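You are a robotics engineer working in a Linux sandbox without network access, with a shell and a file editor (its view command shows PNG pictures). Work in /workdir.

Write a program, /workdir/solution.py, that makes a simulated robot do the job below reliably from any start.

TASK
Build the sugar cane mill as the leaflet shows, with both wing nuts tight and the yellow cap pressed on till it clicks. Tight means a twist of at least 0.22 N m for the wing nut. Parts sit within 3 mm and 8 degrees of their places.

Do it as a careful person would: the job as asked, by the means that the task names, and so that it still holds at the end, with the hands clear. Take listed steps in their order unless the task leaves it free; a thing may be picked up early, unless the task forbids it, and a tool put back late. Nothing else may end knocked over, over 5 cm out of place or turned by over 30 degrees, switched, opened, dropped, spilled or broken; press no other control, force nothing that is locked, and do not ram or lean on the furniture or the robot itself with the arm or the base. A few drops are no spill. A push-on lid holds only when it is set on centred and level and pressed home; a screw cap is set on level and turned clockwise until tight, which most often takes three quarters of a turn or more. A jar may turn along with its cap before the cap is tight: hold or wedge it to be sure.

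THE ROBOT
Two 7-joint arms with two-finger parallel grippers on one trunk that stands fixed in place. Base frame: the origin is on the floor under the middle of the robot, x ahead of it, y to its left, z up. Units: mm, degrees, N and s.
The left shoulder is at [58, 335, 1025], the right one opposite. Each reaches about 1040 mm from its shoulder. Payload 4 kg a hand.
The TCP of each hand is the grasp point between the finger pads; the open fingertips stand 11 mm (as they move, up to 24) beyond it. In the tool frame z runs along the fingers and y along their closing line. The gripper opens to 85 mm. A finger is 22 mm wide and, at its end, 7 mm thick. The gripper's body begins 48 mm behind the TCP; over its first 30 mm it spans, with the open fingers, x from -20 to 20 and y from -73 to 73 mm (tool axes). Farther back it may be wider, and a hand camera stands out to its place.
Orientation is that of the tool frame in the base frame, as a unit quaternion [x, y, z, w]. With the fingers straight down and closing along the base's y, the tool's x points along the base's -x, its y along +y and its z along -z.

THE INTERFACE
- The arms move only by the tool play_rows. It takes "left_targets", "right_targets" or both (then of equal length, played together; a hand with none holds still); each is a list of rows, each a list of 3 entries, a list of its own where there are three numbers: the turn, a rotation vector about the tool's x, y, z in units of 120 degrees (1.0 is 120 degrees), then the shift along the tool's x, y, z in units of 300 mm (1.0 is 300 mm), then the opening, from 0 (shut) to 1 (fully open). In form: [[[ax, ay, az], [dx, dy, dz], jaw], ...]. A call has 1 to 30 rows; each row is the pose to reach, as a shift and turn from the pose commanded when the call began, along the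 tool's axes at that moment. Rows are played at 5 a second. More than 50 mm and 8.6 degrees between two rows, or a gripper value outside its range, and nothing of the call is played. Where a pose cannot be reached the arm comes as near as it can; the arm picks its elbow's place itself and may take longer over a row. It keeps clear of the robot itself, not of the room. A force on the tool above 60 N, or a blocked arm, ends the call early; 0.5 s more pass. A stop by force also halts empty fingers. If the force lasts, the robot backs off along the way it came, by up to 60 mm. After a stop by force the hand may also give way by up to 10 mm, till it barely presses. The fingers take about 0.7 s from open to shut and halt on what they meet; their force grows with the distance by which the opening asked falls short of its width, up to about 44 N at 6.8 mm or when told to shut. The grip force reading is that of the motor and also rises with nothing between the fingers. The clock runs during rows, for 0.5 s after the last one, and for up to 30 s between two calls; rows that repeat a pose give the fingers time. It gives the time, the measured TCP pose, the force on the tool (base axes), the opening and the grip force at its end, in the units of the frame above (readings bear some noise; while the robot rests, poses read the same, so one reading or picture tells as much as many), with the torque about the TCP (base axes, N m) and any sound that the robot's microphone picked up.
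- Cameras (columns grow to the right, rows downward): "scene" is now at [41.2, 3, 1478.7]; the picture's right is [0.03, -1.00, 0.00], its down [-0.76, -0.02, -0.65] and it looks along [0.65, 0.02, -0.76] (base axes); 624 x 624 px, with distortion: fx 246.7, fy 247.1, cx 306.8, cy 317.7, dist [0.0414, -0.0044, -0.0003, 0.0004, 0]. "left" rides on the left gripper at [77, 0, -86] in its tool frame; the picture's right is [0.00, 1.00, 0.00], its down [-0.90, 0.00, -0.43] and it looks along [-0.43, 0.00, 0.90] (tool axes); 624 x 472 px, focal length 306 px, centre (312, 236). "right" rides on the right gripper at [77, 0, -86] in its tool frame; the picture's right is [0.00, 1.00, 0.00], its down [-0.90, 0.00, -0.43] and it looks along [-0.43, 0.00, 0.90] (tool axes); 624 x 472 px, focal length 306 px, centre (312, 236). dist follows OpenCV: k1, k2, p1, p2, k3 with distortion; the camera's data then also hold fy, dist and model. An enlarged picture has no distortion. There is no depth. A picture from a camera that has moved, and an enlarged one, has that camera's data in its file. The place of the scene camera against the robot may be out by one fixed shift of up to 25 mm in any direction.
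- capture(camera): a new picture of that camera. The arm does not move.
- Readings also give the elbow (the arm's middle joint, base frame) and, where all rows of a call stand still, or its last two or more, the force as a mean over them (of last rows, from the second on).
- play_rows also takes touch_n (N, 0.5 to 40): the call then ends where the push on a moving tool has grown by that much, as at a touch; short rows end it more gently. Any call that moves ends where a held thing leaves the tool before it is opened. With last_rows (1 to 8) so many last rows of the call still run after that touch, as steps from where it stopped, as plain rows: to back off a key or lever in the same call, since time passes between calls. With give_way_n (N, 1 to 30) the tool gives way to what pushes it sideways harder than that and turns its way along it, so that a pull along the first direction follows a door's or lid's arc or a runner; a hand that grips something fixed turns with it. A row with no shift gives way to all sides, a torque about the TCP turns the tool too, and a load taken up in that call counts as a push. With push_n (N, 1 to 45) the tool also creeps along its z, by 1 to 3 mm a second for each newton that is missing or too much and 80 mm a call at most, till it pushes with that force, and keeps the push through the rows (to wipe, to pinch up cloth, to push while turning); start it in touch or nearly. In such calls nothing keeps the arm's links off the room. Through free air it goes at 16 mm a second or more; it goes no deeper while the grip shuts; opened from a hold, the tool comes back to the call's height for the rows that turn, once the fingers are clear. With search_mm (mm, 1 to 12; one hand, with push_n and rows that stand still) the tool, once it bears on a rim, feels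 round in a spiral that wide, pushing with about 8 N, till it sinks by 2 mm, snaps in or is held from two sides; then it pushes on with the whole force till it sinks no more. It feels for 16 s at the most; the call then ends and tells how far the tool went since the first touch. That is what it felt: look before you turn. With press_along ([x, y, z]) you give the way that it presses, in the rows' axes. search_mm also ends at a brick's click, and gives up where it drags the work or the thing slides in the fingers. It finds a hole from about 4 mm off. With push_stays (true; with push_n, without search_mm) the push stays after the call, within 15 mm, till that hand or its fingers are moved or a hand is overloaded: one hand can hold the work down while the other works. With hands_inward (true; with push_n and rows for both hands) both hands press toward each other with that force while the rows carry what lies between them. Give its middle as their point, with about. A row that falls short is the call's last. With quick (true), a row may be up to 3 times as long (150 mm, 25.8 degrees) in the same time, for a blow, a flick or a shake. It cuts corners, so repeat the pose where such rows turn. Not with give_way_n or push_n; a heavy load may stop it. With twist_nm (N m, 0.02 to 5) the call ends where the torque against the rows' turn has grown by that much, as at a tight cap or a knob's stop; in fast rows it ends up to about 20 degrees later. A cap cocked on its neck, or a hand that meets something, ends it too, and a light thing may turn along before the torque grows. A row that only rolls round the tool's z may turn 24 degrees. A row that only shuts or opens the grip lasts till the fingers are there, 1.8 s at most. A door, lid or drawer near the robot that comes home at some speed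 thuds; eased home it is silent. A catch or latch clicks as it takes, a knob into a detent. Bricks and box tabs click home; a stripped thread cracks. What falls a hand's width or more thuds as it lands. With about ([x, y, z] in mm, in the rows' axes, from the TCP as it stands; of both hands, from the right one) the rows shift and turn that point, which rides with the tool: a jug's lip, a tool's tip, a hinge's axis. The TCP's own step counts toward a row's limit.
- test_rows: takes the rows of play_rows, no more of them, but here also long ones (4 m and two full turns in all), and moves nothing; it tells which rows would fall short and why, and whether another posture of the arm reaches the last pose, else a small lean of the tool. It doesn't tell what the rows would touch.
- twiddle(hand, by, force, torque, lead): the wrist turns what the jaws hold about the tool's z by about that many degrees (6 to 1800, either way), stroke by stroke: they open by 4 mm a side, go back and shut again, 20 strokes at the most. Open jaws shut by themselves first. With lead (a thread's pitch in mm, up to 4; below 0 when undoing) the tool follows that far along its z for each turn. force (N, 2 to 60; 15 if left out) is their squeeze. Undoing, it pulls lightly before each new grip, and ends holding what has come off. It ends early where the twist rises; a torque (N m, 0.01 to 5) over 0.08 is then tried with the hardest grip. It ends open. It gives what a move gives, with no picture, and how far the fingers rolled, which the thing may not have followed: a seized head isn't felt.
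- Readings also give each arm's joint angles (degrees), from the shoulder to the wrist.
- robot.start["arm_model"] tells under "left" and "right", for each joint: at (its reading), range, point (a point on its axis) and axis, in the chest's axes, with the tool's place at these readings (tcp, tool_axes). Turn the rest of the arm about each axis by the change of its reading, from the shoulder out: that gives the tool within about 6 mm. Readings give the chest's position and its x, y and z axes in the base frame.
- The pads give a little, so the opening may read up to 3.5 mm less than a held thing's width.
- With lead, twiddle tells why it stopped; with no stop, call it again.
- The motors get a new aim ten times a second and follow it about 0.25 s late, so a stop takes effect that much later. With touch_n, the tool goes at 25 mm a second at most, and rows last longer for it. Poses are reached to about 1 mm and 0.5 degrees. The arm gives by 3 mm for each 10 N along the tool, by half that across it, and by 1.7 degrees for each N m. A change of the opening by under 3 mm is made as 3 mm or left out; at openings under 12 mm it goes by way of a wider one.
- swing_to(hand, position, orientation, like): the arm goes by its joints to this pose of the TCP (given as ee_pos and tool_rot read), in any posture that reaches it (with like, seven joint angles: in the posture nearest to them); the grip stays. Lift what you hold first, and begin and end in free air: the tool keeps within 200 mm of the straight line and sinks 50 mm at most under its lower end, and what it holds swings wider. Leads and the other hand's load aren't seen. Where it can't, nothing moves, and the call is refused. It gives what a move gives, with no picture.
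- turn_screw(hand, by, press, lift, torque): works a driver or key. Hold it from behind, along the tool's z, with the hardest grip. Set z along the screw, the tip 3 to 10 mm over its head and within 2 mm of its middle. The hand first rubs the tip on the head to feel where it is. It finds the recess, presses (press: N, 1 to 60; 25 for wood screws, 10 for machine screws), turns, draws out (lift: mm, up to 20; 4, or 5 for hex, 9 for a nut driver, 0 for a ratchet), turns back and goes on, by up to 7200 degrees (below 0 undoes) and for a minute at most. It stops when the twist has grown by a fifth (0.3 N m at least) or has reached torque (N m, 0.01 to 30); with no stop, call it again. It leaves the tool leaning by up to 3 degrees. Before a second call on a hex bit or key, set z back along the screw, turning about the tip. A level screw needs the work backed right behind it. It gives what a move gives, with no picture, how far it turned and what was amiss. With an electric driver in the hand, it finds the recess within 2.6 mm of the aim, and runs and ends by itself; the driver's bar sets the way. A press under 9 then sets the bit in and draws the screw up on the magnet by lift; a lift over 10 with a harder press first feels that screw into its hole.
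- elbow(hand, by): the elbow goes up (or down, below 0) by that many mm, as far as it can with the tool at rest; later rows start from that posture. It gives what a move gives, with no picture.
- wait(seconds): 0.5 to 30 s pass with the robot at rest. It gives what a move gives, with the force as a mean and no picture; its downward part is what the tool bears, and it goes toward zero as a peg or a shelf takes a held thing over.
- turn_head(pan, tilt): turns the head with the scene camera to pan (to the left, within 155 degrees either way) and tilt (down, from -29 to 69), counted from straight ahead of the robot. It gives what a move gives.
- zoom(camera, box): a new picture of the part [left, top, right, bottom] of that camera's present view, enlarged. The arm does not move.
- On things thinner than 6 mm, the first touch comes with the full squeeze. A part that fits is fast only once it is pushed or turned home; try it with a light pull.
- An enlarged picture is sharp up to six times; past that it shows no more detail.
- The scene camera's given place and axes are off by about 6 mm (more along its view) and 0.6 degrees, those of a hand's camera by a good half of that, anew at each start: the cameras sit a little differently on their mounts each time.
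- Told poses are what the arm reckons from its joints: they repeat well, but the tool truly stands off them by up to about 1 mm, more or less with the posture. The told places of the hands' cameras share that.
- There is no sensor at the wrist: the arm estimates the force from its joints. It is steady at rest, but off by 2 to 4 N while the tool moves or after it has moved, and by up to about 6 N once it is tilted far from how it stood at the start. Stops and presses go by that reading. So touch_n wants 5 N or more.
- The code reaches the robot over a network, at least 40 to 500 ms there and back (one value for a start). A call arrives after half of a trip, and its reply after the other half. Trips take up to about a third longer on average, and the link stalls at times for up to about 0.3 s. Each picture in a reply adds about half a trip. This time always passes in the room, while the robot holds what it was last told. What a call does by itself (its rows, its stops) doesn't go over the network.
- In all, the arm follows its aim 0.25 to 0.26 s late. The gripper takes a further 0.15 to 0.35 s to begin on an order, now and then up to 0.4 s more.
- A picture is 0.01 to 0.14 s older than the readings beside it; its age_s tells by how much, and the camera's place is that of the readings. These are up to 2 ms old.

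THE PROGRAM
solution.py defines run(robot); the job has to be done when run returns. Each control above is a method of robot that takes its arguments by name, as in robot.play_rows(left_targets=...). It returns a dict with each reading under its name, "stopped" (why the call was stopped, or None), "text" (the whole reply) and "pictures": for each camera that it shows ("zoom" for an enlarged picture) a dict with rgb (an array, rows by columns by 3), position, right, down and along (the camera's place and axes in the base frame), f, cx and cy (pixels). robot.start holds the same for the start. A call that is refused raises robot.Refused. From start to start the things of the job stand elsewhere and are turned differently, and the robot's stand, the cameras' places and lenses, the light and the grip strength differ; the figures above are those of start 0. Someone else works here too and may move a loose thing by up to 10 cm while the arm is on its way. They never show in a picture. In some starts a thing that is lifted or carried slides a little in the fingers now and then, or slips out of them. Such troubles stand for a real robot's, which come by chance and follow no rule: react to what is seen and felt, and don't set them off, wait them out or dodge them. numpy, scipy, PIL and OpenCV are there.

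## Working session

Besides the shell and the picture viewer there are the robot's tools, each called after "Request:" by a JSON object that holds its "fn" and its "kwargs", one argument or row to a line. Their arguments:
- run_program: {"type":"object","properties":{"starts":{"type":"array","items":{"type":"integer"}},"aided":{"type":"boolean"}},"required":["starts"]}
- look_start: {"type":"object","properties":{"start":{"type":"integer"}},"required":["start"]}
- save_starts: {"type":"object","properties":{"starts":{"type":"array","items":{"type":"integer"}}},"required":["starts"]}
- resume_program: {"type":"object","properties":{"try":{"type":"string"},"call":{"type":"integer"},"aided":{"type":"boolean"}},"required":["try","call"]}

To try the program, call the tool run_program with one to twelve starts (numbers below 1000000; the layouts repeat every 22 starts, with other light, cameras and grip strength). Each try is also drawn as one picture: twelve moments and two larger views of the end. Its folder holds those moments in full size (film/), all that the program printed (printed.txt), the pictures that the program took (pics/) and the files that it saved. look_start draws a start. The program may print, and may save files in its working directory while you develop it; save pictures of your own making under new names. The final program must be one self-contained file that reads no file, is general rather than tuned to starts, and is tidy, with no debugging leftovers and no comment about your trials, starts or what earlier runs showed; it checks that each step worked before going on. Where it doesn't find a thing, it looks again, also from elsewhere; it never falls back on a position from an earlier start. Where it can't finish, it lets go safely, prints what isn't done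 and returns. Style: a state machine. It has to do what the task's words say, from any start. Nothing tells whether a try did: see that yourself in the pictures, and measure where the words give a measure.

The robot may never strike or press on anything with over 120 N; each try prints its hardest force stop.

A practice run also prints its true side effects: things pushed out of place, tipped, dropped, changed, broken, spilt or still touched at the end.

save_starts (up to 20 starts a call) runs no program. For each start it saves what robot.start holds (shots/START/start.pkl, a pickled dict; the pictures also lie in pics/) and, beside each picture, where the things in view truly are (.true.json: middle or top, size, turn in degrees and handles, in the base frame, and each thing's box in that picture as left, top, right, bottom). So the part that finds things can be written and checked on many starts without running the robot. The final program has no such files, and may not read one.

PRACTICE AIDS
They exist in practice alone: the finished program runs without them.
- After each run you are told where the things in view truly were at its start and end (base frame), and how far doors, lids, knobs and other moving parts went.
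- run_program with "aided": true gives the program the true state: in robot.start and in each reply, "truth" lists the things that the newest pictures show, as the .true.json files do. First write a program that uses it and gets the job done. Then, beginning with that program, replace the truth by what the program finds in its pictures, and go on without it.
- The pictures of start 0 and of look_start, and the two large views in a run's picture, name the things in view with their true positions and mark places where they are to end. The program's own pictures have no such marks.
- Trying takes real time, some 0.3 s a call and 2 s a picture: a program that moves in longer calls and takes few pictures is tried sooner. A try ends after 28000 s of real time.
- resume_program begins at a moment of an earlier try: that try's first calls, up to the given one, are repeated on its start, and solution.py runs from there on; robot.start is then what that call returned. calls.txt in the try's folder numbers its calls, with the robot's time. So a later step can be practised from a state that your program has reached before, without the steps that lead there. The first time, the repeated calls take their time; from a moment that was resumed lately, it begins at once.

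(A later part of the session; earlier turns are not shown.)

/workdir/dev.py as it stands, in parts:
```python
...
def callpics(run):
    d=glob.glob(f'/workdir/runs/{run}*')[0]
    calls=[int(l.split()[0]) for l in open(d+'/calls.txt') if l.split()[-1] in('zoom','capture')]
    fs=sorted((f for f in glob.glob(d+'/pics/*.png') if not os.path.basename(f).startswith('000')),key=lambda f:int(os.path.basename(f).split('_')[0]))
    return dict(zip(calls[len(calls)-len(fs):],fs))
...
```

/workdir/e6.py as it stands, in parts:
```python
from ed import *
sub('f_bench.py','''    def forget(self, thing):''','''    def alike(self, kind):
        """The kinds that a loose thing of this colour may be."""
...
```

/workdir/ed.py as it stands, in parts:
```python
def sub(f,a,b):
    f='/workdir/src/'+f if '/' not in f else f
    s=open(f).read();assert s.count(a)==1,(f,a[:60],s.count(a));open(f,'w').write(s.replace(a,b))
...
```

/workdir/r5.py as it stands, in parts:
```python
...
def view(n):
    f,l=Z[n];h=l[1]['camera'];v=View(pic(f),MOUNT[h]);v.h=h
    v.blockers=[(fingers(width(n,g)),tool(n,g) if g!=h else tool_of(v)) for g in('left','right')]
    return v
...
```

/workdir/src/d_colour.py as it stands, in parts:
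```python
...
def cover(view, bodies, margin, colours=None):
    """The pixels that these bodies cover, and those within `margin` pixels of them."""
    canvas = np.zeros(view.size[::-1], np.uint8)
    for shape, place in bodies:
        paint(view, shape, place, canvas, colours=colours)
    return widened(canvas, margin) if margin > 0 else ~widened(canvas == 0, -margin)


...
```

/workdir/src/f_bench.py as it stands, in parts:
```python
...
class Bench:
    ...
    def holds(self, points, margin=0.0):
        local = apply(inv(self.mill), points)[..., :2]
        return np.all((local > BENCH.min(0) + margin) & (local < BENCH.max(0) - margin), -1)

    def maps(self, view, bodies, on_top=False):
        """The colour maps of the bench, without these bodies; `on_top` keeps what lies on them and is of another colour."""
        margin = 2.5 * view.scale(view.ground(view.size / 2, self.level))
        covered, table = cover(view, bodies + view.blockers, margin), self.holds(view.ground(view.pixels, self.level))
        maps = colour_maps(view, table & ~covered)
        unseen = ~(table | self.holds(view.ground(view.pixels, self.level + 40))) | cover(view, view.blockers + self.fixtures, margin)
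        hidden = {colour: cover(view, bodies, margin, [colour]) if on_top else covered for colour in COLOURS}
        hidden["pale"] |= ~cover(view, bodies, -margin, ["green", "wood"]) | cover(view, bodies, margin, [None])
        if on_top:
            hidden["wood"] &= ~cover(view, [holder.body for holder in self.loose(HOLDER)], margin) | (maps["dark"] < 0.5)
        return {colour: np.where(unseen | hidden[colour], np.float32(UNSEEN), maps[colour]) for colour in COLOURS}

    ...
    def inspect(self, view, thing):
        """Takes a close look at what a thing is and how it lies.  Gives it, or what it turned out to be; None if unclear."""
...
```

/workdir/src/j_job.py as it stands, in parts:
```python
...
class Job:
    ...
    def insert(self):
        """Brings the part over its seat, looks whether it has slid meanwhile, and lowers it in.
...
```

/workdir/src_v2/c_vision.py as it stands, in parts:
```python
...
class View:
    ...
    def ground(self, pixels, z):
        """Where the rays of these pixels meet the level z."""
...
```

```bash
cd /workdir && cat src/g_plan.py src/i_load.py
```

```text
# ------------------------------------------------------------------ grips, seats and plans

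ALL_ROUND, BOTH_WAYS, END_ON = range(0, 360, 15), (0, 180), (90, 270)
SKEWED = (0, 15, 30, 150, 165, 180, 195, 210, 330, 345)
TILTS = (0, 10, 20, 30, 45, 60, 75, 90, 120, 135, 150, 180, -10, -20, -30, -45, -60, -90, -120, -135, -150)
SIDEWAYS = (45, 60, 75, 90, 105, 120, 135, -45, -60, -75, -90, -105, -120, -135)
HOVER = 55.0


class Grip:
    """Fingers across the point (x, 0, z) of a part, their tips `depth` past it and within the heights `room`."""

    def __init__(self, z, width, depth, room, headings=ALL_ROUND, tilts=TILTS, rolls=(0,), x=0.0, cost=0.0, mounts=True):
        self.point, self.width, self.depth, self.room = np.array([x, 0.0, z]), width, depth, room
        self.ways, self.cost, self.mounts = list(itertools.product(tilts, headings, rolls)), cost, mounts

    @functools.lru_cache(maxsize=None)
    def tool(self, tilt, heading, roll=0):
        """The tool's pose in the part's frame; on a shallow part a leaning pad takes it near its lower corner."""
        tip, half = fingertip(self.width), self.width / 2 + 6.7
        aside = np.clip(tilt / 9, -5, 5) * np.sign(91 - abs(tilt)) if self.depth < 7 else 0.0
        tool = hand_pose(self.point, heading, tilt, roll) @ shift(aside, 0, self.depth - tip)
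        pads = apply(tool, corners(-6.5, 6.5, -half, half, tip - 30, tip - 4.5))[:, 2]
        if abs(tilt) > 90:
            return shift(z=min(0.0, self.room[1] - 4.5 - pads.max())) @ tool
        return shift(z=max(0.0, self.room[0] + 4.5 - pads.min())) @ tool


ROLLER_GRIPS = [Grip(95, 14, 6, (88.5, 120), tilts=(0, 10, 20, 30, -10, -20)),
                Grip(55, 50, 12, (25, 80), tilts=(30,) + SIDEWAYS, cost=2.0),
                Grip(72, 50, 9, (25, 90), tilts=(30,) + SIDEWAYS, cost=4.0),
                Grip(32, 50, 9, (15, 80), tilts=SIDEWAYS, cost=6.0, mounts=False),
                Grip(98, 14, 10, (88.5, 120), tilts=SIDEWAYS, cost=14.0, mounts=False),
                Grip(6, 14, 10, (-20, 13.7), tilts=SIDEWAYS, cost=20.0, mounts=False)]
BEAM_TILTS = (0, 10, 20, 30, 40, -10, -20, -30)
GRIPS = {BUSH: [Grip(14.5, 30, 3.2, (11.3, 17.3)), Grip(14.5, 30, 7, (2, 17.3), tilts=SIDEWAYS, cost=-1.0, mounts=False)],
         LONG_ROLLER: ROLLER_GRIPS,
         SHORT_ROLLER: ROLLER_GRIPS,
         GUIDE: [Grip(44, 64, 1.5, (20, 68), END_ON), Grip(60, 8, 12, (30, 68), BOTH_WAYS, cost=4.0)],
         BEAM: [Grip(8, 42, 6, (1.5, 14), BOTH_WAYS, BEAM_TILTS, (0, 6, -6, 12, -12), x, abs(x) / 20)
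                for x in (0, 30, -30)],
         NUT: [Grip(6, 18, 4.3, (1.7, 18.3), SKEWED), Grip(14, 40, 7, (3, 18.3), END_ON, cost=3.0, mounts=False)]
         + [Grip(16, 4, 3.3, (12.7, 18.3), BOTH_WAYS, x=x, cost=6.0, mounts=False) for x in (15, -15)],
         GEAR: [Grip(16, 26, 4.5, (11.5, 20.3)), Grip(5, 59, 3.5, (1.5, 20), range(15, 360, 30), cost=5.0, mounts=False)],
         CRANK: [Grip(8, 26, 6.3, (1.7, 14), SKEWED), Grip(56, 22, 9, (30, 68), x=88, cost=3.0, mounts=False)],
         CAP: [Grip(8, 24, 5, (3, 15.3))]}


class Seat:
    """A place in the mill, or (step 0) in the holder.  A part is clear of it `entry` mm higher up, and fits it
    every `period` degrees.  The edges within `span` mm of it show a camera where it is."""

    def __init__(self, step, kind, place, entry, period, span, tilts=(-20, 90)):
        self.step, self.kind, self.pose, self.entry = step, kind, place, entry
        self.period, self.span, self.tilts = period, span, tilts
        self.y, self.keyed = place[1, 3], kind in (GEAR, CRANK)


def leaflet_seats():
    across = turn("z", 90)
    meshing = {y: shift(0, y) @ turn("z", 15 * bool(y)) for y in SHAFTS}
    return ([Seat(2, BUSH, shift(0, y, -10), 10, 15, 75) for y in SHAFTS]
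            + [Seat(3, SHORT_ROLLER if y else LONG_ROLLER, shift(z=-6.6) @ meshing[y], 15.6, 90, 55) for y in SHAFTS]
            + [Seat(4, GUIDE, shift(*SLOT) @ across, SLOT_RIM, 180, 60),
               Seat(5, BEAM, shift(z=BEAM_SEAT) @ across, 65.6, 180, 135)]
            + [Seat(6, NUT, shift(0, y, BEAM_TOP), STUD_TOP - BEAM_TOP, 15, 30, tilts=(0, 0)) for y in POSTS]
            + [Seat(7.5 if y else 7, GEAR, shift(z=BEAM_TOP) @ meshing[y], 21.4 if y else 49.6, 90, 18) for y in SHAFTS]
            + [Seat(8, CRANK, shift(z=118), 27.6, 360, 18),
               Seat(9, CAP, shift(z=135.6), 10, 15, 18)])


class Hold:
    """A way for an arm to have its fingers round a part at some place."""

    def __init__(self, arm, grip, way, tool, opening, cost):
        self.arm, self.grip, self.tool, self.opening, self.cost = arm, grip, tool, opening, cost
        self.tilt, self.heading, self.roll = way


def holds(arms, relief, kind, place, lift, picking):
    """All holds that are in reach, also `lift` mm higher up, and leave the open fingers room."""
    found = []
    gaps = ((16, 5, 0), (16, 3, 0.6), (11, 2, 2), (8, 1, 5), (6, 0, 12)) if picking else ((10, 4, 0), (10, 2, 1.5), (7, 1, 4))
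    for grip in GRIPS[kind]:
        for way in grip.ways:
            tool = place @ grip.tool(*way)
            if tool[2, 2] > 0.05 or abs(tool[2, 1]) > (0.52 if picking else 0.25) or way[2] and not picking:
                continue
            strains = [(arm, 0.5 * (arm.strain(tool) + arm.strain(shift(z=lift) @ tool))) for arm in arms]
            strains = [(arm, strain) for arm, strain in strains if np.isfinite(strain)]
            for gap, margin, tightness in gaps if strains else ():
                opening = min(round(grip.width + gap), FULL_OPENING)
                if relief.rise(tool, hand_skin(opening), margin) < -0.3:
                    cost = grip.cost / 2 + tightness + (lean_of(-tool) / 40) ** 2 + (way[2] / 6) ** 2 + 20 * tool[2, 1] ** 2
                    found += [Hold(arm, grip, way, tool, opening, cost + strain) for arm, strain in strains]
                    break
    return found


class Plan:
    """One arm takes a thing and puts it down: in its seat, or else somewhere better."""

    def __init__(self, thing, pick, put, seat):
        self.thing, self.pick, self.put, self.seat, self.arm = thing, pick, put, seat, pick.arm
        self.held = inv(pick.grip.tool(pick.tilt, pick.heading))
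        self.goal = put.tool @ self.held
        swing = self.arm.heading(pick.tool) - self.arm.heading(put.tool)
        self.hover = shift(z=HOVER) @ pick.tool
        distance, angle = apart(self.arm.pose, self.hover)
        self.at_hand = distance < 30 and angle < 25
        self.cost = pick.cost + put.cost + 0.5 * self.arm.parked + (swing / 140) ** 2 - 2.0 * self.at_hand

    @property
    def skin(self):
        return np.r_[hand_skin(round(self.pick.grip.width)), apply(self.held, self.thing.kind.skin)]


def pairings(thing, picks, puts, period, seat=None):
    """Each pick with the cheapest put that holds the part in the same way."""
    def key(hold):
        return hold.arm, hold.grip, hold.tilt, hold.heading % period

    best = {key(put): put for put in sorted(puts, key=lambda put: -put.cost)}
    return [Plan(thing, pick, best[key(pick)], seat) for pick in picks if key(pick) in best]


class Planner:
    """Chooses which part goes next, with which arm and grip, and by way of which stop if it needs one."""

    def __init__(self, arms, bench):
        self.arms, self.bench = arms, bench

    def way_out(self, thing):
        """The shift that draws a thing out from under the deck, so that it can be lifted."""
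        bench = self.bench
        if apply(thing.pose, thing.kind.hull.points)[:, 2].min() > bench.level + 3:
            return np.eye(4)
        deck = Relief(bench.mill, [apply(bench.mill, solid.points) for solid in BASE.shape.solids])
        outward = bench.mill[:3, 0] * np.sign(apply(inv(bench.mill), thing.middle)[0])
        shifts = (pose(distance * outward) for distance in range(0, 130, 6))
        return next((out for out in shifts if deck.rise(out @ thing.pose, thing.kind.skin, 3) < 15), np.eye(4))

    def picks(self, thing):
        return holds(self.arms, self.bench.relief(), thing.kind, thing.pose, HOVER, True)

    def mountings(self, thing, seat):
        """The holds at a seat; a hand that leans backward sees the part at a flat angle, which costs."""
        found = holds(self.arms, self.bench.relief(thing), seat.kind, self.bench.mill @ seat.pose, seat.entry + 15, False)
        for hold in found:
            hold.cost += (min(hold.tilt, 0) / 14) ** 2
        return [hold for hold in found if hold.grip.mounts and seat.tilts[0] <= hold.tilt <= seat.tilts[1]]

    def hole(self, kind, place):
        """The holder's hole as a seat, if a stop is in one."""
        if kind in ROLLERS and place[2, 2] > 0.99 and place[2, 3] > self.bench.level + 3:
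            return Seat(0, kind, inv(self.bench.mill) @ place, 15.6, 15, 130)
        return None

    def cheapest(self, plans):
        """The cheapest of these plans, all for one thing, that has a way from the pick to the put; a high way adds to its cost."""
        if plans:
            relief, out = self.bench.relief(plans[0].thing), self.way_out(plans[0].thing)
            for plan in sorted(plans, key=lambda plan: plan.cost)[:30]:
                if stops := route(plan.arm, relief, plan.skin, out @ plan.pick.tool, plan.put.tool):
                    plan.cost += (np.mean(stops, 0)[2, 3] - plan.put.tool[2, 3]) / 40
                    return plan
        return None

    def direct(self, thing, mountings):
        """The best way straight into a seat; `mountings` are the holds at each of the seats."""
        picks, spinning = self.picks(thing), thing.pose[2, 2] < 0.9 and not thing.kind.outline
        return self.cheapest([plan for seat, puts in mountings.items()
                              for plan in pairings(thing, picks, puts, 15 if spinning else seat.period, seat)])

    def stops(self, thing, rests, goal):
        """Free places for a thing, those near the way from it to the goal first."""
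        bench, kind, relief = self.bench, thing.kind, self.bench.relief(thing)
        spots = apply(bench.mill, list(itertools.product(range(-160, 161, 40), range(-450, 451, 50), [-DECK])))
        spots = [spot for spot in spots if min(arm.strain(hand_pose(spot + 60 * UP, bearing(spot))) for arm in self.arms) < 1.5]
        spots.sort(key=lambda spot: np.linalg.norm(spot - thing.middle) + 1.5 * np.linalg.norm(spot - goal))
        for rest in rests:
            upright = rest[2, 2] > 0.99
            if upright and kind in ROLLERS:
                places = [holder.pose @ shift(x, 0, 6.4) for holder in bench.loose(HOLDER) for x in HOLDER_HOLES]
                yield from (place for place in places if relief.rise(place @ shift(z=16), kind.skin, 3) < 17)
            centred = pose(-apply(rest, kind.middle) * [1, 1, 0]) @ rest
            spins = [0] if upright and kind.outline < 90 else range(0, kind.outline if upright else 360, 45)
            places = (pose(spot) @ turn("z", yaw_of(bench.mill) + spin) @ centred for spot in spots for spin in spins)
            yield from itertools.islice((place for place in places if relief.rise(place, kind.skin, 32) < 1
                                         and bench.holds(apply(place, kind.hull.points), 25).all()), 40)

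    def detour(self, thing, mountings):
        """A way to a stop from which the thing goes into a seat, or can be stood up, or where it lies better than now."""
        kind, here, picks, relief = thing.kind, thing.pose, self.picks(thing), self.bench.relief(thing)
        goal, period = apply(self.bench.mill, next(iter(mountings)).pose[:3, 3]), kind.outline or 15
        cramped = relief.rise(here, kind.skin, 28) > 1
        rests = sorted((rest for rest in kind.rests if lean_of(rest) < lean_of(here) + 5 + 90 * cramped), key=lean_of)
        found, standing = [], []
        for stop in self.stops(thing, rests, goal) if picks else ():
            puts = holds(self.arms, relief, kind, stop, HOVER, False)
            standing += puts if lean_of(stop) < 5 else []
            if plan := self.cheapest(pairings(thing, picks, puts, period)):
                thing.pose = plan.goal
                wobbly = kind in ROLLERS and lean_of(stop) < 5 and not self.hole(kind, stop)
                if onward := self.direct(thing, mountings):
                    found.append((plan.cost + onward.cost + 20 * wobbly, plan))
                elif lean_of(stop) > 5 and (onward := self.cheapest(pairings(thing, self.picks(thing), standing, period))):
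                    found.append((plan.cost + onward.cost + 50, plan))
                elif lean_of(stop) < lean_of(here) - 30 or cramped:
                    found.append((plan.cost + 100 + lean_of(stop), plan))
                thing.pose = here
                if sum(cost < 100 for cost, _ in found) > 8 or found and found[-1][0] < 10:
                    break
        return min(found, key=lambda entry: entry[0])[1] if found else None

    def plan(self, things, seats):
        """The best plan for any of these things; those that have fallen go first, while there is most room."""
        fallen = [thing for thing in things if self.bench.astray(thing)]
        for group in (fallen, [thing for thing in things if thing not in fallen]):
            mountings = {thing: {seat: self.mountings(thing, seat) for seat in seats if seat.kind is thing.kind} for thing in group}
            plans = [plan for thing in group if (plan := self.direct(thing, mountings[thing]))]
            if plans:
                return min(plans, key=lambda plan: plan.cost)
            if plan := next(filter(None, (self.detour(thing, mountings[thing]) for thing in group)), None):
                return plan
        return None

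    def refuge(self, arm, thing, held, origin):
        """The tool's pose that puts down what an arm holds, however it sits in the fingers: in a free place, or at `origin`."""
        kind, relief = thing.kind, self.bench.relief(thing)
        skin = hand_skin(round(arm.opening) + 10)
        lowest = apply(thing.pose, kind.hull.points)[:, 2].min()
        as_held = pose(-thing.middle * [1, 1, 0] - lowest * UP) @ thing.pose
        stops = self.stops(thing, sorted(kind.rests, key=lean_of) + [as_held], thing.middle)
        for stop in itertools.chain(stops, [origin]):
            tools = [stop @ turn("z", angle) @ inv(held) for angle in range(0, 360, kind.outline or 15)]
            for tool in sorted(tools, key=arm.strain):
                if (arm.strain(tool) < (np.inf if stop is origin else 4) and abs(tool[2, 1]) < 0.25
                        and relief.rise(tool, skin, 4) < (3 if stop is origin else 0)
                        and route(arm, relief, np.r_[skin, apply(held, kind.skin)], arm.pose, tool)):
                    return tool
        return None


# ------------------------------------------------------------------ a part in a hand

class Misheld(Trouble):
    """The part cannot be mounted as it sits in the fingers."""


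class Load:
    """A part on its way.  `held` is its pose in the tool's frame, and `target` the pose that it is to get;
    `berth` is the tool's planned pose for that, and `socket` the seat's pose as the hand's camera sees it."""

    def __init__(self, bench, plan):
        self.bench, self.arm, self.thing, self.kind = bench, plan.arm, plan.thing, plan.thing.kind
        self.grip, self.origin, self.gripped, self.clarity = plan.pick.grip, plan.thing.pose, True, 0.72
        self.fallen = bench.astray(self.thing)
        self.held = plan.held if plan.pick.roll else inv(self.arm.measured) @ self.origin
        self.seat = self.socket = self.berth = self.target = self.opening = None

    def bind(self, target, berth, seat, opening):
        """Sets where the part is to go, and how far the fingers open there."""
        self.target, self.berth, self.seat, self.opening = target, berth, seat, opening

    @property
    def aim(self):
        """The tool's pose that puts the part on its target."""
        return self.target @ inv(self.held)

    @property
    def height(self):
        """How far the part is above its target."""
        return (self.arm.measured @ self.held)[2, 3] - self.target[2, 3]

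    @property
    def skin(self):
        return np.r_[hand_skin(round(self.grip.width)), apply(self.held, self.kind.skin)]

    def between_pads(self, tool):
        """A level frame at the middle of the grip, with y across the pads."""
        return pose(apply(tool, (fingertip(self.grip.width) - self.grip.depth) * UP)) @ turn("z", bearing(tool[:3, 1]) - 90)

    # Moves.

    def carry_to(self, tool, margin=18):
        """Takes the part to above that tool pose, that far clear of everything, and no higher than it must."""
        arm = self.arm
        stops = min(routes(arm, self.bench.relief(self.thing), self.skin, arm.pose, tool, margin),
                    key=lambda stops: effort(arm, stops), default=None)
        if not stops:
            raise Trouble(f"the {self.kind.name} has no free way")
        arm.run(eased(arm.pose, stops[0], 27) + paced(stops, 14 + margin))
        arm.raise_elbow()

    def go_to(self, height):
        self.arm.glide(shift(z=height) @ self.aim, step=24)

    def lower(self, height, force=9.0):
        """Lowers the part to that height, or until it meets something; tells the height reached."""
        self.arm.feel(shift(z=height) @ self.aim, force)
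        return self.height

    def turn(self, angles, rises, **options):
        """Turns the part about its target's axis by these angles, one a row; tells whether that was stopped."""
        arm, axis, start = self.arm, self.target[:3, 3], self.arm.pose
        rows = [shift(z=rise) @ swivel(start, axis, angle) for angle, rise in zip(angles, rises)]
        stopped = arm.play(rows, **options)["stopped"]
        self.thing.pose = arm.pose @ self.held
        return bool(stopped)

    def let_go(self, opening=None):
        self.gripped = False
        self.arm.jaws(opening or self.opening)

    # Measuring.  A picture tells depth badly, so heights that are known are not left to the fit.

    def measure(self, resting=False):
        """Finds how the part sits in the fingers.  Once it is lifted it may sink in them, and a long one may swing."""
        arm, kind, others = self.arm, self.kind, self.bench.bodies(self.thing)
        points = apply(arm.pose @ self.held, kind.hull.points)
        view, best = arm.look(np.r_[points + 8, points - 8]), Fit(None, 0.0, 0)
        sway = 4.0 * (kind.radius > 45 or self.fallen)
        usual = [3, 2, 2 * self.fallen, sway, sway, 5] if resting else [0, 0.5, 9, sway, 2 * sway, 3]
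        for spread in (usual, [5, 1, 5, 3, 4, 6], [14, 2, 14, 9, 35, 15]):
            fit = locate([view], kind.shape, view.tool @ self.held, spread, self.between_pads(view.tool), others)
            best = fit if fit.score > best.score + 0.08 else best
            if best.score > self.clarity:
                break
        if best.score < 0.55:
            raise Misheld(f"the {kind.name} is not clearly seen in the fingers")
        spin = 0
        if kind is GEAR:
            spin = max((0, 30, -30), key=lambda spin: refine([view], kind.shape, best.pose @ turn("z", spin),
                                                             np.full(6, 0.5), None, others).score)
        self.held = inv(view.tool) @ best.pose @ turn("z", spin)
        self.clarity = np.clip(best.score - 0.06, 0.66, 0.8)
        self.thing.pose = arm.pose @ self.held

    def stand_off(self):
        """A tool pose beside the seat from which the camera looks past the part at the seat."""
        arm, seat, skin = self.arm, self.seat, self.skin
        site, relief = self.bench.site(seat), self.bench.relief(self.thing)
        above = shift(z=seat.entry + 16) @ self.aim
        local = site.edges_from(apply(inv(self.bench.mill @ seat.pose) @ above, CAMERA_MOUNT[:3, 3]))[0]
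        points = apply(self.bench.mill @ seat.pose, local)
        weights = 1 / (1 + (np.hypot(local[:, 0], local[:, 1]) / (0.5 * seat.span)) ** 2)

        def worth(tool):
            arm.frame.pose = tool @ CAMERA_MOUNT
            hand = [(finger_shape(round(arm.opening)), tool), (PALM, tool), (self.kind.shape, tool @ self.held)]
            seen = arm.frame.shows(arm.frame.project(points)) & arm.frame.unhidden(points, hand)
            return (np.average(seen, weights=weights) - 0.02 * arm.strain(tool) - 0.002 * apart(tool, above)[0]
                    - 0.004 * max(relief.rise(tool, skin) + 16, 0))

        return max([above] + [shift(*xy) @ above for radius in (30, 50, 80) for xy in circle(radius, 8)], key=worth)

    def measure_seat(self):
        """Finds the seat as this hand's camera sees it; on a shaft, it is turned as the shaft's square is."""
        bench, seat = self.bench, self.seat
        site, place = bench.site(seat), bench.mill @ seat.pose
        view = self.arm.look(apply(place, np.r_[site.points, corners(-25, 25, -25, 25, -10, seat.entry + 5)]))
        square = yaw_of(inv(place) @ bench.part_at(seat.y, *ROLLERS).pose) if seat.keyed else 0
        swing = 45 if seat.keyed else 10 if seat.kind is CAP else 0.6 if seat.kind is BEAM else 0 if seat.step else 3
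        reach = 4.5 if seat.step else 9
        others = [thing.body for thing in bench.loose() if seat.step or thing.kind is not HOLDER]
        fit = locate([view], site, place, [reach, reach, 0, 0, 0, swing], None, others)
        self.socket = (fit.pose if fit.score > 0.48 and fit.count > 40 else place) @ turn("z", square)

    def measure_middle_gear(self):
        middle = self.bench.part_at(0, GEAR)
        view = self.arm.look(apply(middle.pose, 1.3 * GEAR.hull.points))
        fit = locate([view], GEAR.shape, middle.pose, [4, 4, 0, 0, 0, 15], None, self.bench.bodies(middle))
        if fit.score > 0.55:
            middle.pose = middle.pose @ turn("z", yaw_of(inv(middle.pose) @ fit.pose))

    def take_aim(self, offset=(0, 0)):
        """Sets the target in the socket, or that far off along and across the pads, turned so that the hand can follow."""
        arm, seat, relief = self.arm, self.seat, self.bench.relief(self.thing)
        period = 90 if seat.keyed else seat.period
        as_held = yaw_of(inv(self.socket) @ self.berth @ self.held)
        aside = pose(self.between_pads(self.berth)[:3, :2] @ offset)
        for spin in [round(as_held / period) * period] * (period >= 90) + [as_held] * (period < 90 or seat.kind in ROLLERS):
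            self.target = aside @ self.socket @ turn("z", spin)
            if (np.isfinite(arm.strain(self.aim) + arm.strain(shift(z=seat.entry + 8) @ self.aim))
                    and relief.rise(self.aim, hand_skin(self.opening), 1) < 2.0):
                return
        raise Misheld(f"the {seat.kind.name} has shifted too far in the fingers")

    def observe(self, place, spin):
        """Fits the released part near that place, whose turn is known within `spin` degrees."""
        points, others = apply(place, self.kind.hull.points), self.bench.bodies(self.thing)
        view, best = self.arm.look(np.r_[points + 12, points - 12]), Fit(place, 0.0, 0)
        for spread in ([3, 3, 0, 0, 0, spin], [3, 3, 9, 4, 4, spin]):
            fit = locate([view], self.kind.shape, place, spread, None, others)
            best = fit if fit.score > best.score + 0.07 else best
        return best
```

```bash
cd /workdir && python - <<'E'
from ed import sub
import inspect, ed
print(inspect.getsource(ed))
E
cat mk.sh; cat drop.py; cat src/z_dev.py; cat off.py
```

```text
def sub(f,a,b):
    f='/workdir/src/'+f if '/' not in f else f
    s=open(f).read();assert s.count(a)==1,(f,a[:60],s.count(a));open(f,'w').write(s.replace(a,b))
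def between(f,a,b,new):
    f='/workdir/src/'+f
    s=open(f).read();assert s.count(a)==1,(f,a,s.count(a));i=s.index(a);j=s.index(b,i+1) if b else len(s);open(f,'w').write(s[:i]+new+s[j:])

# mk.sh prob kinds seed
sed "s/PROB/$1/; s/KINDS/$2/; s/SEED/$3/" drop.py > /tmp/drop_x.py && EXP=/tmp/drop_x.py python build.py $4 $5

# ---- drop test
_R=[None];_D=dict(left=None,done=set());_P=float('PROB');_ONLY=KINDS
_c0=Arm.call
def _cd(s,name,**k):
    j=_J[0];key=s.side+'_targets'
    if _D['left'] is not None and name=='play_rows' and j.load and j.load.gripped and 'touch_n' not in k and 'twist_nm' not in k and len(k[key])>1:
        if len(k[key])>_D['left']:
            n=_D['left'];_D['left']=None;rows=[list(r) for r in k[key][:n+2]];rows+=[list(rows[-1])]*(n+2-len(rows))
            for r in rows[max(n-1,0):]: r[2]=min(1,(j.load.grip.width+12)/85)
            k[key]=rows[:30];r=dict(_c0(s,name,**k));s.asked=rows[-1][2]*85;r['stopped']='the held thing left the tool (TEST)';_D['done'].add(len(j.open_seats));return r
        _D['left']-=len(k[key])
    r=_c0(s,name,**k)
    if r.get('truth') and name in('capture','zoom'): _D['truth']=r['truth']
    return r
Arm.call=_cd
_g0=Job.grasp
def _gd(j):
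    if _R[0] is None: _R[0]=np.random.default_rng(int(abs(j.bench.mill[:2,3]).sum()*1000)+SEED)
    _D['left']=None;r=_g0(j)
    if len(j.open_seats) not in _D['done'] and j.plan.seat and _R[0].random()<_P and (not _ONLY or j.load.kind.name in _ONLY):
        _D['left']=int(_R[0].uniform(3,12+np.linalg.norm((j.plan.goal-j.load.origin)[:2,3])/30))
    return r
_gd.__name__='grasp';Job.grasp=_gd
_a0=Bench.admit
def _ad(b,f):
    r=_a0(b,f)
    T=_D.get('truth') or [];T=T.get('things',[]) if isinstance(T,dict) else T
    if f and T:
        q,g=max(f,key=lambda e:e[1].evidence);m=apply(g.pose,q.middle);t=min((t for t in T if 'centre' in t),key=lambda t:np.linalg.norm(m-t['centre']))
        log('    truth',t['name'],np.array(t['centre'])-m,t.get('size'))
    return r
Bench.admit=_ad


# ---- dev hooks
import pickle, time as _time, base64, zlib, traceback
np.set_printoptions(precision=1, suppress=True, linewidth=200)
_LIMIT=1300;_LOG=open('log.txt','w');_J=[None];_N=[0]
def log(*a):
    j=_J[0];print('%4d %6.1f'%(_N[0],j.scout.readings['time'] if j else 0),*a,file=_LOG,flush=True)
_call=Arm.call
def _c(s,name,**k):
    _N[0]+=1
    if _N[0]>_LIMIT: raise KeyboardInterrupt
    try: r=_call(s,name,**k)
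    except Trouble as e: log('   REFUSED',e);raise
    if name not in('capture','zoom'):
        o={a:(np.round(b,2) if not isinstance(b,str) else b) for a,b in k.items() if 'targets' not in a and a not in('hand','like','orientation','press_along')}
        n=len(k.get(s.side+'_targets',[]))
        log('     ',s.side[0],name[:5],n,o or '',s.read('ee_pos'),'w%.1f'%s.opening,'F',s.read('wrist_force'),'Tz%.2f'%s.read('ft_torque')[2],(r.get('stopped') or '').replace('the force on the tool changed by as much as was asked','TOUCH').split('; the comm')[0],r.get('heard') or '', r['text'][-300:].replace('\n',' ') if 'search_mm' in k or name=='twiddle' else '','yaw%.1f'%s.heading(s.measured) if 'twist_nm' in k or name=='wait' else '','| J',s.read('joint angles').round().astype(int),'nom',s.posture(s.measured)[0].round().astype(int),'E',s.read('elbow').round().astype(int))
    return r
Arm.call=_c
_loc=locate
_NAMES={id(k.shape):k.name for k in PARTS+(BASE,HOLDER,LEAFLET)};_V=[0]
def locate(views,shape,place,spread,frame=None,others=()):
    f=_loc(views,shape,place,spread,frame,others)
    if _V[0]:
        fr=pose(place[:3,3]) if frame is None else frame
        log('    fit',_NAMES.get(id(shape),'site'),'%.2f'%f.score,f.count,to_twist(inv(fr)@f.pose@inv(place)@fr))
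        _FITS.append((_N[0],_NAMES.get(id(shape)),views[0].pose,views[0].tool,f.pose,f.score));pickle.dump(_FITS,open('fits.pkl','wb'))
    return f
_FITS=[]
def _state(j):
    seats=j.scout.__dict__.setdefault('_all',list(j.open_seats))
    return dict(mill=j.bench.mill,fix=[p for s,p in j.bench.fixtures],things=[(t.kind.name,t.pose,t.seat and seats.index(t.seat)) for t in j.bench.things],
      mounts=[a.mount for a in j.scout.arms],head=(j.scout.head.mount,j.scout.head.frame.told),homes=[j.scout.homes[a] for a in j.scout.arms],parked=[a.parked for a in j.scout.arms],sag=[a.sag for a in j.scout.arms],asked=[a.asked for a in j.scout.arms],lost=[(t.kind.name,t.pose) for t in j.bench.lost],seats=[s.pose for s in seats])
_STATES={}
def _wrap(cls,name,verbose=0):
    f=getattr(cls,name)
    def g(s,*a,**k):
        j=_J[0];t=_time.process_time();old=_V[0];_V[0]=verbose
        if name=='choose' and j.bench:
            _STATES[_N[0]]=_state(j);pickle.dump(_STATES,open('states.pkl','wb'))
        log(name.upper() if cls is Job and not a else '  '+name,*[x for x in a if isinstance(x,(Exception,int,float))],j.plan.thing.kind.name if j.plan and name in('grasp','insert') else '')
        if name=='setback': print('setback',_N[0],a[1].__name__,a[0])
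        try: r=f(s,*a,**k)
        finally: _V[0]=old
        if name=='choose' and j.plan:
            p=j.plan;log('  plan',p.thing.kind.name,p.thing.middle,'lean%.0f'%lean_of(p.thing.pose),p.arm.side,'w',p.pick.grip.width,'tilt',p.pick.tilt,'roll',p.pick.roll,'open',p.pick.opening,'cost%.1f'%p.cost,'seat' if p.seat else 'STOP',apply(inv(j.bench.mill),p.goal[:3,3]),'cpu%.1f'%(_time.process_time()-t))
        if name in('lower',): log('   ->',round(r,2))
        if name=='measure_base': log('   deck %.1f'%s.bench.mill[2,3],[round(float(a.sag),1) for a in s.arms])
        if name=='admit': log('   admit',[(q.name,round(f.score,2),f.count) for q,f in a[0]],r and (r.middle,round(lean_of(r.pose))))
        if name=='forget': log('   forgot',a[0].kind.name,a[0].middle)
        if name=='scan': log('   missing',[k.name for k in s.missing()],'cpu%.1f'%(_time.process_time()-t))
        return r
    g.__name__=name;setattr(cls,name,g)
for _n in 'survey choose approach examine recover put_aside lose release finish setback press_home tighten'.split(): _wrap(Job,_n)
_wrap(Load,'lower');_wrap(Scout,'measure_base')
for _n in 'grasp carry insert set_down screw regrip check'.split(): _wrap(Job,_n,1)
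_wrap(Bench,'scan');_wrap(Bench,'admit');_wrap(Bench,'forget');_wrap(Bench,'inspect',1)
RESUME=None
def run(robot):
    if RESUME:
        d=pickle.loads(zlib.decompress(base64.b64decode(RESUME)));_N[0]=d['n']
        for p in d['pics'].values(): p['rgb']=np.zeros(p['rgb'],np.uint8)
        class R:
            start=dict(robot.start,pictures=d['pics'],**{'chest position':[0.1,0,1024.9]});Refused=robot.Refused
            def __getattr__(s,n): return getattr(robot,n)
        j=_J[0]=Job(R());sc=j.scout;seats=sc._all=list(j.open_seats);b=j.bench=sc.bench=Bench(d['mill']);b.fixtures=[(LEAFLET.shape,p) for p in d['fix']]
        for n,p,k in d['things']:
            t=Thing([q for q in PARTS+(HOLDER,) if q.name==n][0],p);b.things.append(t)
            if k is not None: t.seat=seats[k];j.open_seats.remove(t.seat)
            elif abs(apply(p,t.kind.hull.points)[:,2].min()-b.level)<5: t.pose=shift(z=b.level-apply(p,t.kind.hull.points)[:,2].min())@p
        for a,m,h,pk,ak in zip(sc.arms,d['mounts'],d['homes'],d['parked'],d['asked']): a.mount=m;sc.homes[a]=sc.home_for(a);a.parked=pk;a.asked=ak
        for a,g in zip(sc.arms,d.get('sag',(0,0))): a.correct(g)
        sc.head.mount,sc.head.frame.told=d['head'];j.planner=Planner(sc.arms,b);b.lost=[Thing([q for q in PARTS+(HOLDER,) if q.name==n][0],p) for n,p in d.get('lost',[])];j.survey=j.choose
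    else: j=_J[0]=Job(robot)
    t=_time.time()
    try: j.run()
    except (Exception,KeyboardInterrupt): traceback.print_exc(limit=-4);log(traceback.format_exc())
    print('end: calls',_N[0],'time',j.scout.readings['time'],'real',round(_time.time()-t),'cpu',round(_time.process_time()))
from dev import *
import re
load('a_geom','b_models','c_vision','d_colour','e_motion','f_bench','g_plan','h_scout','i_load','j_job')
START=pickle.load(open('shots/0/start.pkl','rb'))
def rdir(run): return glob.glob(f'runs/{run}*')[0]
def state(run,n):
    S=pickle.load(open(rdir(run)+'/states.pkl','rb'));d=S[max(k for k in S if k<=n)]
    b=Bench(d['mill']);b.fixtures=[(LEAFLET.shape,p) for p in d['fix']];seats=leaflet_seats();b.open=list(seats)
    for nm,p,k in d['things']:
        t=Thing([q for q in PARTS+(HOLDER,) if q.name==nm][0],p);b.things.append(t)
        if k is not None: t.seat=seats[k];b.open.remove(t.seat)
    b.d=d;b.arms=[Arm(None,h,START) for h in('left','right')];return b
def hview(run,n,b=None,sag=True):
    b=b or state(run,n);p=pic(callpics(run)[n]);last={}
    for l in open(rdir(run)+'/log.txt'):
        m=re.match(r' *(\d+) +[\d.]+ +([lr]) \w+ \d+ .*?\[([-\d. ]+)\] w([\d.]+)',l)
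        if m and int(m.group(1))<=n: last[m.group(2)]=(np.array(m.group(3).split(),float),float(m.group(4)))
    s=min(last,key=lambda s:np.linalg.norm(last[s][0]-p['position']));i='lr'.index(s)
    v=View(p,b.d['mounts'][i]);g=b.d.get('sag',(0,0))[i]*sag
    v.pose,v.tool=shift(z=-g)@v.pose,shift(z=-g)@v.told@inv(CAMERA_MOUNT);v.opening=last[s][1]
    v.blockers=[(finger_shape(round(v.opening)),v.tool),(PALM,v.tool)];return v
```

```bash
cd /workdir && python - <<'E'
from ed import sub
sub('f_bench.py',"""        unseen = ~(table | self.holds(view.ground(view.pixels, self.level + 40))) | cover(view, view.blockers + self.fixtures, margin)
""","""        unseen = ~(table | self.holds(view.ground(view.pixels, self.level + 40)))
        unseen |= cover(view, view.blockers + self.fixtures * on_top, margin)
""")
E
cat > /tmp/t1.py <<'E'
import sys;sys.path.insert(0,'/workdir')
from off import *
run='023_start2'
cp=callpics(run);print(cp)
E
python /tmp/t1.py; cat runs/023_start2/log.txt | cut -c1-150; cat src/e_motion.py
```

```text
{3: '/workdir/runs/023_start2/pics/004_zoom.png', 6: '/workdir/runs/023_start2/pics/008_zoom.png', 8: '/workdir/runs/023_start2/pics/010_scene.png', 9: '/workdir/runs/023_start2/pics/011_zoom.png'}
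   0    0.0 SURVEY 
   1    9.5       l swing 0 {'position': array([ 345.6,  609.2, 1004.8])} [ 344.8  609.4 1004.3] w85.1 F [ 0.5  1.6 -1. ] Tz-0.11     | J [-47  15  -3
   2   11.6       l play_ 1  [ 344.9  609.3 1004.5] w40.5 F [ 0.5  1.5 -1.1] Tz-0.10     | J [-47  15  -3  97   1  68  -1] nom [-45  15   0  97   0  6
   4   21.4       r swing 0 {'position': array([ 458. , -368.2, 1004.8])} [ 458.3 -368.3 1004.6] w85.1 F [-0.5 -1.   0.4] Tz-0.07     | J [-6 15 -1 97
   5   23.3       r play_ 1  [ 458.3 -368.3 1004.6] w39.5 F [-0.4 -1.1  0.3] Tz-0.07     | J [-6 15 -1 97  0 68  0] nom [-5 15  0 97  0 68  0] E [ 167
   7   26.2       l turn_ 0 {'pan': np.float64(3.32), 'tilt': np.float64(50.0)} [ 344.9  609.3 1004.5] w40.5 F [ 0.3  0.1 -0.7] Tz-0.14     | J [-47  
   9   26.2   setback the scene camera does not show the base clearly 
   9   26.2 FINISH 


# ------------------------------------------------------------------ arms and cameras

UPPER_ARM, FOREARM, WRIST_TO_TCP = 420.8, 314.3, 309.5


class Trouble(Exception):
    """A step did not work."""


class Dropped(Trouble):
    """The held part has left the fingers."""


def eased(a, b, step):
    """Rows from pose a to pose b that speed up to `step` mm a row and slow down again."""
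    distance, angle = apart(a, b)
    length = max(distance, 6.0 * angle)
    for count in itertools.count(1):
        strides = np.minimum(step, 9.0 * np.minimum(np.arange(count) + 1, count - np.arange(count)))
        if strides.sum() >= length:
            return [between(a, b, share) for share in np.cumsum(strides) / strides.sum()]


def zoom_box(view, points):
    """The box, in the picture's proportions, that holds these points."""
    pixels = np.clip(view.project(points), 0, view.size)
    share = np.clip(np.max(np.ptp(pixels, axis=0) / view.size), 1 / 6, 1)
    low = np.clip((pixels.min(0) + pixels.max(0) - share * view.size) / 2, 0, (1 - share) * view.size)
    return [float(edge) for edge in np.r_[low, low + share * view.size].round(2)]


class Arm:
    """One arm with its gripper and camera.  `readings` is the newest reply, shared by both arms;
    `pose` is the tool's commanded pose, from which the next rows count; `sag` is how far below its told place it is;
    `shunned` are poses where things went wrong."""

    def __init__(self, robot, side, readings):
        self.robot, self.side, self.readings = robot, side, readings
        self.sign = 1 if side == "left" else -1
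        self.shoulder = np.array(readings["chest position"]) + [60.0, 329.3 * self.sign, 0.0]
        self.frame = View(readings["pictures"][side])
        self.mount, self.sag, self.sounds, self.shunned = np.eye(4), 0.0, "", []
        self.pose, self.asked, self.parked = self.measured, FULL_OPENING, False

    def read(self, name):
        return np.array(self.readings[f"{self.side}_{name}"], float)

    @property
    def measured(self):
        return pose(self.read("ee_pos") - self.sag * UP, Rotation.from_quat(self.read("tool_rot")).as_matrix())

    @property
    def opening(self):
        return float(self.read("grip_width"))

    @property
    def clicked(self):
        """Whether a push fit has been heard to go home, and not to come off again."""
        return max(self.sounds.rfind("snap"), self.sounds.rfind("click")) > self.sounds.rfind("pop")

    def call(self, name, **arguments):
        try:
            reply = getattr(self.robot, name)(**arguments)
        except self.robot.Refused as refusal:
            raise Trouble(f"{name} was refused: {refusal}") from None
        self.readings.update(reply)
        self.sounds += str(reply.get("heard") or "")
        return reply

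    def correct(self, error):
        """Allows for things having been seen that much too high."""
        self.sag += error
        self.pose = shift(z=-error) @ self.pose

    # Kinematics, with the elbow as high as it goes.

    def posture(self, tool):
        """The seven joint angles for a tool pose, and the distance from shoulder to wrist."""
        x, y, z = tool[:3, 3] - WRIST_TO_TCP * tool[:3, 2] - self.shoulder
        span = math.hypot(x, y, z)
        bend = math.acos(min(1, max(-1, (span ** 2 - UPPER_ARM ** 2 - FOREARM ** 2) / (2 * UPPER_ARM * FOREARM))))
        lift = math.acos(z / span) - math.atan2(FOREARM * math.sin(bend), UPPER_ARM + FOREARM * math.cos(bend))
        pan, lift, bend = math.degrees(math.atan2(y, x)), math.degrees(lift), math.degrees(bend)
        m = (turn("z", pan) @ turn("y", lift + bend))[:3, :3].T @ tool[:3, :3]
        twist, flex, roll = np.degrees([math.atan2(m[1, 2], m[0, 2]), math.acos(min(1, max(-1, m[2, 2]))),
                                        math.atan2(-m[2, 1], m[2, 0])])
        return np.array([-self.sign * pan, lift, 0, bend, self.sign * twist, flex, self.sign * roll]), span

    def strain(self, tool):
        """How awkward a tool pose is: 0 when easy, infinite when out of reach."""
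        joints, span = self.posture(tool)
        inward, lift, (twist, flex, roll) = joints[0], joints[1], np.abs(joints[4:])
        if not (275 < span < 729 and inward < 47 and lift > 10 and 9 < flex < 112 and twist < 110 and roll < 165):
            return np.inf
        excesses = ((span - 675) / 28, (350 - span) / 50, (inward - 38) / 6, (20 - lift) / 7, (30 - flex) / 14, (flex - 95) / 12)
        mishaps = sum(math.dist(tool[:3, 3], bad[:3, 3]) < 70 and np.vdot(tool[:3, :3], bad[:3, :3]) > 2.7 for bad in self.shunned)
        return sum(max(excess, 0) ** 2 for excess in excesses) + (twist / 80) ** 2 + (roll / 125) ** 4 + 3.0 * mishaps

    def heading(self, tool):
        """The tool's turn about the vertical, counted so that the wrist need not pass its stop."""
        outward = bearing(tool[:3, 3] - self.shoulder)
        return outward + wrap(yaw_of(tool @ turn("x", 180)) - outward)

    def blend(self, a, b, share):
        """A pose on the way from a to b, which leads round the shoulder and never nearer to it."""
        def polar(tool):
            x, y, z = tool[:3, 3] - self.shoulder
            return np.array([np.hypot(x, y), bearing((x, y)), z, self.heading(tool)])

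        first, last = polar(a), polar(b)
        radius, pan, z, heading = first + share * (last - first)
        lean = between(turn("z", -first[3]) @ a, turn("z", -last[3]) @ b, share)
        return pose(self.shoulder + apply(turn("z", pan), [radius, 0, z]), (turn("z", heading) @ lean)[:3, :3])

    def blend_joints(self, a, b, share):
        """A pose on the way from a to b on which every joint turns evenly."""
        joints = (1 - share) * self.posture(a)[0] + share * self.posture(b)[0]
        pan, lift, _, bend, twist, flex, roll = joints * [-self.sign, 1, 1, 1, self.sign, 1, self.sign]
        elbow = pose(self.shoulder) @ turn("z", pan) @ turn("y", lift) @ shift(z=UPPER_ARM)
        wrist = elbow @ turn("y", bend) @ shift(z=FOREARM)
        return wrist @ turn("z", twist) @ turn("y", flex) @ turn("z", roll + 180) @ shift(z=WRIST_TO_TCP)

    # Moves.

    def play(self, poses, opening=None, **options):
        """Plays these tool poses as rows.  Gives the last reply."""
        self.parked = False
        self.asked = self.asked if opening is None else float(np.clip(opening, 0, FULL_OPENING))
        for first in range(0, len(poses), 30):
            batch = poses[first:first + 30]
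            twists = [to_twist(inv(self.pose) @ tool) for tool in batch]
            rows = [[(t[3:] / 120).tolist(), (t[:3] / 300).tolist(), self.asked / FULL_OPENING] for t in twists]
            reply = self.call("play_rows", **{f"{self.side}_targets": rows}, **options)
            self.pose = self.measured if reply["stopped"] else batch[-1]
            if "left the tool" in (reply["stopped"] or ""):
                raise Dropped(reply["stopped"])
            if reply["stopped"]:
                break
        return reply

    def run(self, poses, opening=None):
        """Plays rows through free air, where the measured pose is a noisy check on the commanded one."""
        reply = self.play(poses, opening)
        distance, angle = apart(self.pose, self.measured)
        self.pose = between(self.pose, self.measured, 0.25 if distance < 2.0 and angle < 1.5 else 1.0)
        if reply["stopped"] or distance > 15:
            self.shunned += [poses[-1]] * 3
            raise Trouble(f"the {self.side} arm did not get there: {reply['stopped']}")

    def glide(self, *goals, opening=None, step=36.0):
        stops = (self.pose,) + goals
        self.run([row for a, b in zip(stops, stops[1:]) for row in eased(a, b, step)], opening)

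    def rise(self, by):
        """Straight up, or as nearly so as the arm reaches."""
        for share in (1.0, 0.7, 0.4):
            if np.isfinite(self.strain(goal := shift(z=share * by) @ self.pose)):
                break
        self.glide(goal)

    def feel(self, goal, force, step=4.0):
        """Moves slowly until the push on the tool has grown by that force; tells whether it did."""
        start = self.pose
        distance, angle = apart(start, goal)
        count = int(max(distance / step, angle / 3)) + 1
        stopped = self.play([between(start, goal, (k + 1) / count) for k in range(count)], touch_n=force)["stopped"]
        if stopped and "row's line" in stopped:
            way = (goal - start)[:3, 3]
            self.pose = between(start, goal, (self.measured - start)[:3, 3] @ way / max(way @ way, 1e-6))
        return bool(stopped)

    def press(self):
        """From a light touch, presses straight down with about 50 N; the arm gives twice as much along the tool as across it."""
        way = unit(UP + self.pose[2, 2] * self.pose[:3, 2])
        self.play([pose(-4 * way) @ self.pose])
        self.feel(pose(-36 * way) @ self.pose, 40.0, step=1.3)

    def jaws(self, opening):
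        self.play([self.pose], opening)

    def swing(self, tool):
        self.call("swing_to", hand=self.side, position=tool[:3, 3].tolist(), like=self.posture(tool)[0].tolist(),
                  orientation=Rotation.from_matrix(tool[:3, :3]).as_quat().tolist())
        self.pose = self.measured

    def raise_elbow(self):
        """Brings the elbow back up, and so away from the wall and the other arm."""
        highest = self.shoulder[2] + UPPER_ARM * np.cos(np.radians(self.posture(self.pose)[0][1]))
        sag = highest - self.read("elbow")[2]
        if sag > 16:
            self.call("elbow", hand=self.side, by=float(sag))
            self.pose = self.measured

    # The hand's camera.

    def bodies(self):
        """What this arm hides from other cameras."""
        tool, links = self.pose, Shape(1.0)
        joints = self.shoulder, self.read("elbow"), apply(tool, [0, 0, -WRIST_TO_TCP])
        for a, b in zip(joints, joints[1:]):
            links.block(np.vstack([end + corners(-55, 55, -55, 55, -55, 55) for end in (a, b)]))
        return [(links, np.eye(4)), (WRIST, tool), (finger_shape(round(self.opening)), tool)]

    def look(self, points=None):
        """A picture of the whole view, or enlarged round these points.  Its `tool` is the hand's pose in it."""
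        if points is None:
            picture = self.call("capture", camera=self.side)["pictures"][self.side]
        else:
            self.frame.pose = self.pose @ CAMERA_MOUNT @ self.mount
            picture = self.call("zoom", camera=self.side, box=zoom_box(self.frame, points))["pictures"]["zoom"]
        view = View(picture, self.mount)
        view.pose, view.tool = shift(z=-self.sag) @ view.pose, shift(z=-self.sag) @ view.told @ inv(CAMERA_MOUNT)
        view.blockers = [(finger_shape(round(self.opening)), view.tool), (PALM, view.tool)]
        return view

    def calibrate(self):
        """Finds from the finger pads how the camera sits on the hand."""
        for opening in (40.0, 55.0, 30.0):
            self.jaws(opening)
            half, tip = self.opening / 2 + 16, fingertip(self.opening)
            view = self.look(apply(self.pose, corners(-13, 13, -half, half, tip - 43, tip + 9)))
            view.pose, view.blockers = CAMERA_MOUNT, []
            fit = locate([view], pad_shape(self.opening), np.eye(4), [8, 8, 10, 0.8, 0.8, 0.8], CAMERA_MOUNT)
            if fit.score > 0.72:
                self.mount = inv(fit.pose @ CAMERA_MOUNT) @ CAMERA_MOUNT
                return
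        raise Trouble(f"the {self.side} camera does not show its fingers clearly")


class Head:
    """The scene camera."""

    def __init__(self, arms, readings):
        self.arms, self.mount = arms, np.eye(4)
        self.frame = View(readings["pictures"]["scene"])

    def face(self, pan, tilt):
        self.arms[0].call("turn_head", pan=float(pan), tilt=float(tilt))
        self.frame = self.look()

    def look(self, points=None):
        if points is None:
            picture = self.arms[0].call("capture", camera="scene")["pictures"]["scene"]
        else:
            self.frame.pose = self.frame.told @ self.mount
            picture = self.arms[0].call("zoom", camera="scene", box=zoom_box(self.frame, points))["pictures"]["zoom"]
        view = View(picture, self.mount)
        view.blockers = [body for arm in self.arms for body in arm.bodies()]
        return view


# ------------------------------------------------------------------ free space

BENCH = rectangle(-210, 480, -596, 596)
ROOM = (corners(-800, 700, -900, -592, 0, 3000), corners(440, 700, -900, 1100, 0, 3000),
        corners(-210, 440, 620, 1100, 0, 60), corners(130, 440, 700, 1100, 0, 280))


class Relief:
    """How high things stand at each spot round the mill."""

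    CORNER, EXTENT = np.array([-800.0, -900.0]), np.array([1500, 2000])

    def __init__(self, mill, bodies):
        self.back, self.maps = inv(mill), {}
        self.bodies = sorted([apply(self.back, body) for body in bodies] + list(ROOM), key=lambda p: p[:, 2].max())

    def heights(self, margin):
        """The size of a cell, and the map with everything widened by the margin."""
        if margin not in self.maps:
            cell = max(1.0, margin / 4)
            heights = np.full(np.int32(self.EXTENT[::-1] / cell), -DECK, np.float32)
            for points in self.bodies:
                outline = cv2.convexHull(np.int32(16 * (points[:, :2] - self.CORNER) / cell))
                cv2.fillConvexPoly(heights, outline, float(points[:, 2].max()), shift=4)
            size = 2 * int(margin / cell) + 1
            self.maps[margin] = cell, cv2.dilate(heights, cv2.getStructuringElement(cv2.MORPH_ELLIPSE, (size, size)))
        return self.maps[margin]

    def over_bench(self, tool):
        return abs(apply(self.back, tool[:3, 3])[0] - 20) < 170

    def rise(self, tool, skin, margin=18):
        """How far the skin, in the tool's frame, has to go up to be free; below 0 if it is free already."""
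        cell, heights = self.heights(margin)
        points = apply(self.back @ tool, skin)
        column, row = np.clip(np.rint((points[:, :2] - self.CORNER) / cell).astype(int), 0, np.array(heights.shape[::-1]) - 1).T
        return float(np.max(heights[row, column] - points[:, 2]))


def routes(arm, relief, skin, start, goal, margin=18):
    """The arm's ways up, over or round what stands between, and to above the goal; each is a list of close stops."""
    way = (goal - start)[:3, 3] * [1, 1, 0]
    swing = max(abs(arm.heading(goal) - arm.heading(start)), apart(start, goal)[1])
    shares = np.linspace(0, 1, int(max(np.linalg.norm(way) / (0.6 * margin), swing / 4)) + 2)
    bulges = (0, 0.2, -0.2, 0.4, -0.4) if np.linalg.norm(way) > 100 else (0,)
    for blend, bulge in [(arm.blend, bulge) for bulge in bulges] + [(arm.blend_joints, 0)]:
        tools = [pose(bulge * np.sin(np.pi * share) * np.cross(UP, way)) @ blend(start, goal, share) for share in shares[1:-1]]
        tools = [start] + tools + [goal]
        rises = np.array([max(relief.rise(tool, skin, margin) + 0.9 * margin, 0) for tool in tools])
        for i, j in itertools.combinations(range(len(shares)), 2):
            rises[i:j + 1] = np.maximum(rises[i:j + 1], np.linspace(rises[i], rises[j], j - i + 1))
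        stops = [shift(z=rise) @ tool for tool, rise in zip(tools, rises)]
        reached = [np.isfinite(arm.strain(tool)) for tool in stops]
        if rises[0] < 5 and reached[-1]:
            reached = reached[reached.index(True):] if np.isinf(arm.strain(start)) else reached[1:]
        if rises.max() < 400 and all(reached) and (not bulge or all(relief.over_bench(tool) for tool in stops)):
            yield stops


def route(arm, relief, skin, start, goal):
    """The plainest way, or None if there is none."""
    return next(routes(arm, relief, skin, start, goal), None)


def effort(arm, stops):
    """A way is better the lower, the shorter and the less awkward it is."""
    length = sum(math.dist(a[:3, 3], b[:3, 3]) for a, b in zip(stops, stops[1:]))
    return np.mean([stop[2, 3] + 6 * min(arm.strain(stop), 20) for stop in stops]) + 0.2 * length


def paced(stops, step):
    """Rows along a chain of close stops, which speed up and slow down at its ends."""
    gaps = [max(distance, 6.0 * angle, 1e-6) for distance, angle in map(apart, stops, stops[1:])]
    marks = np.r_[0, np.cumsum(gaps)]
    rows = []
    for row in eased(np.eye(4), shift(marks[-1]), step):
        k = min(np.searchsorted(marks, row[0, 3], "right"), len(gaps)) - 1
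        rows.append(between(stops[k], stops[k + 1], (row[0, 3] - marks[k]) / gaps[k]))
    return rows
```

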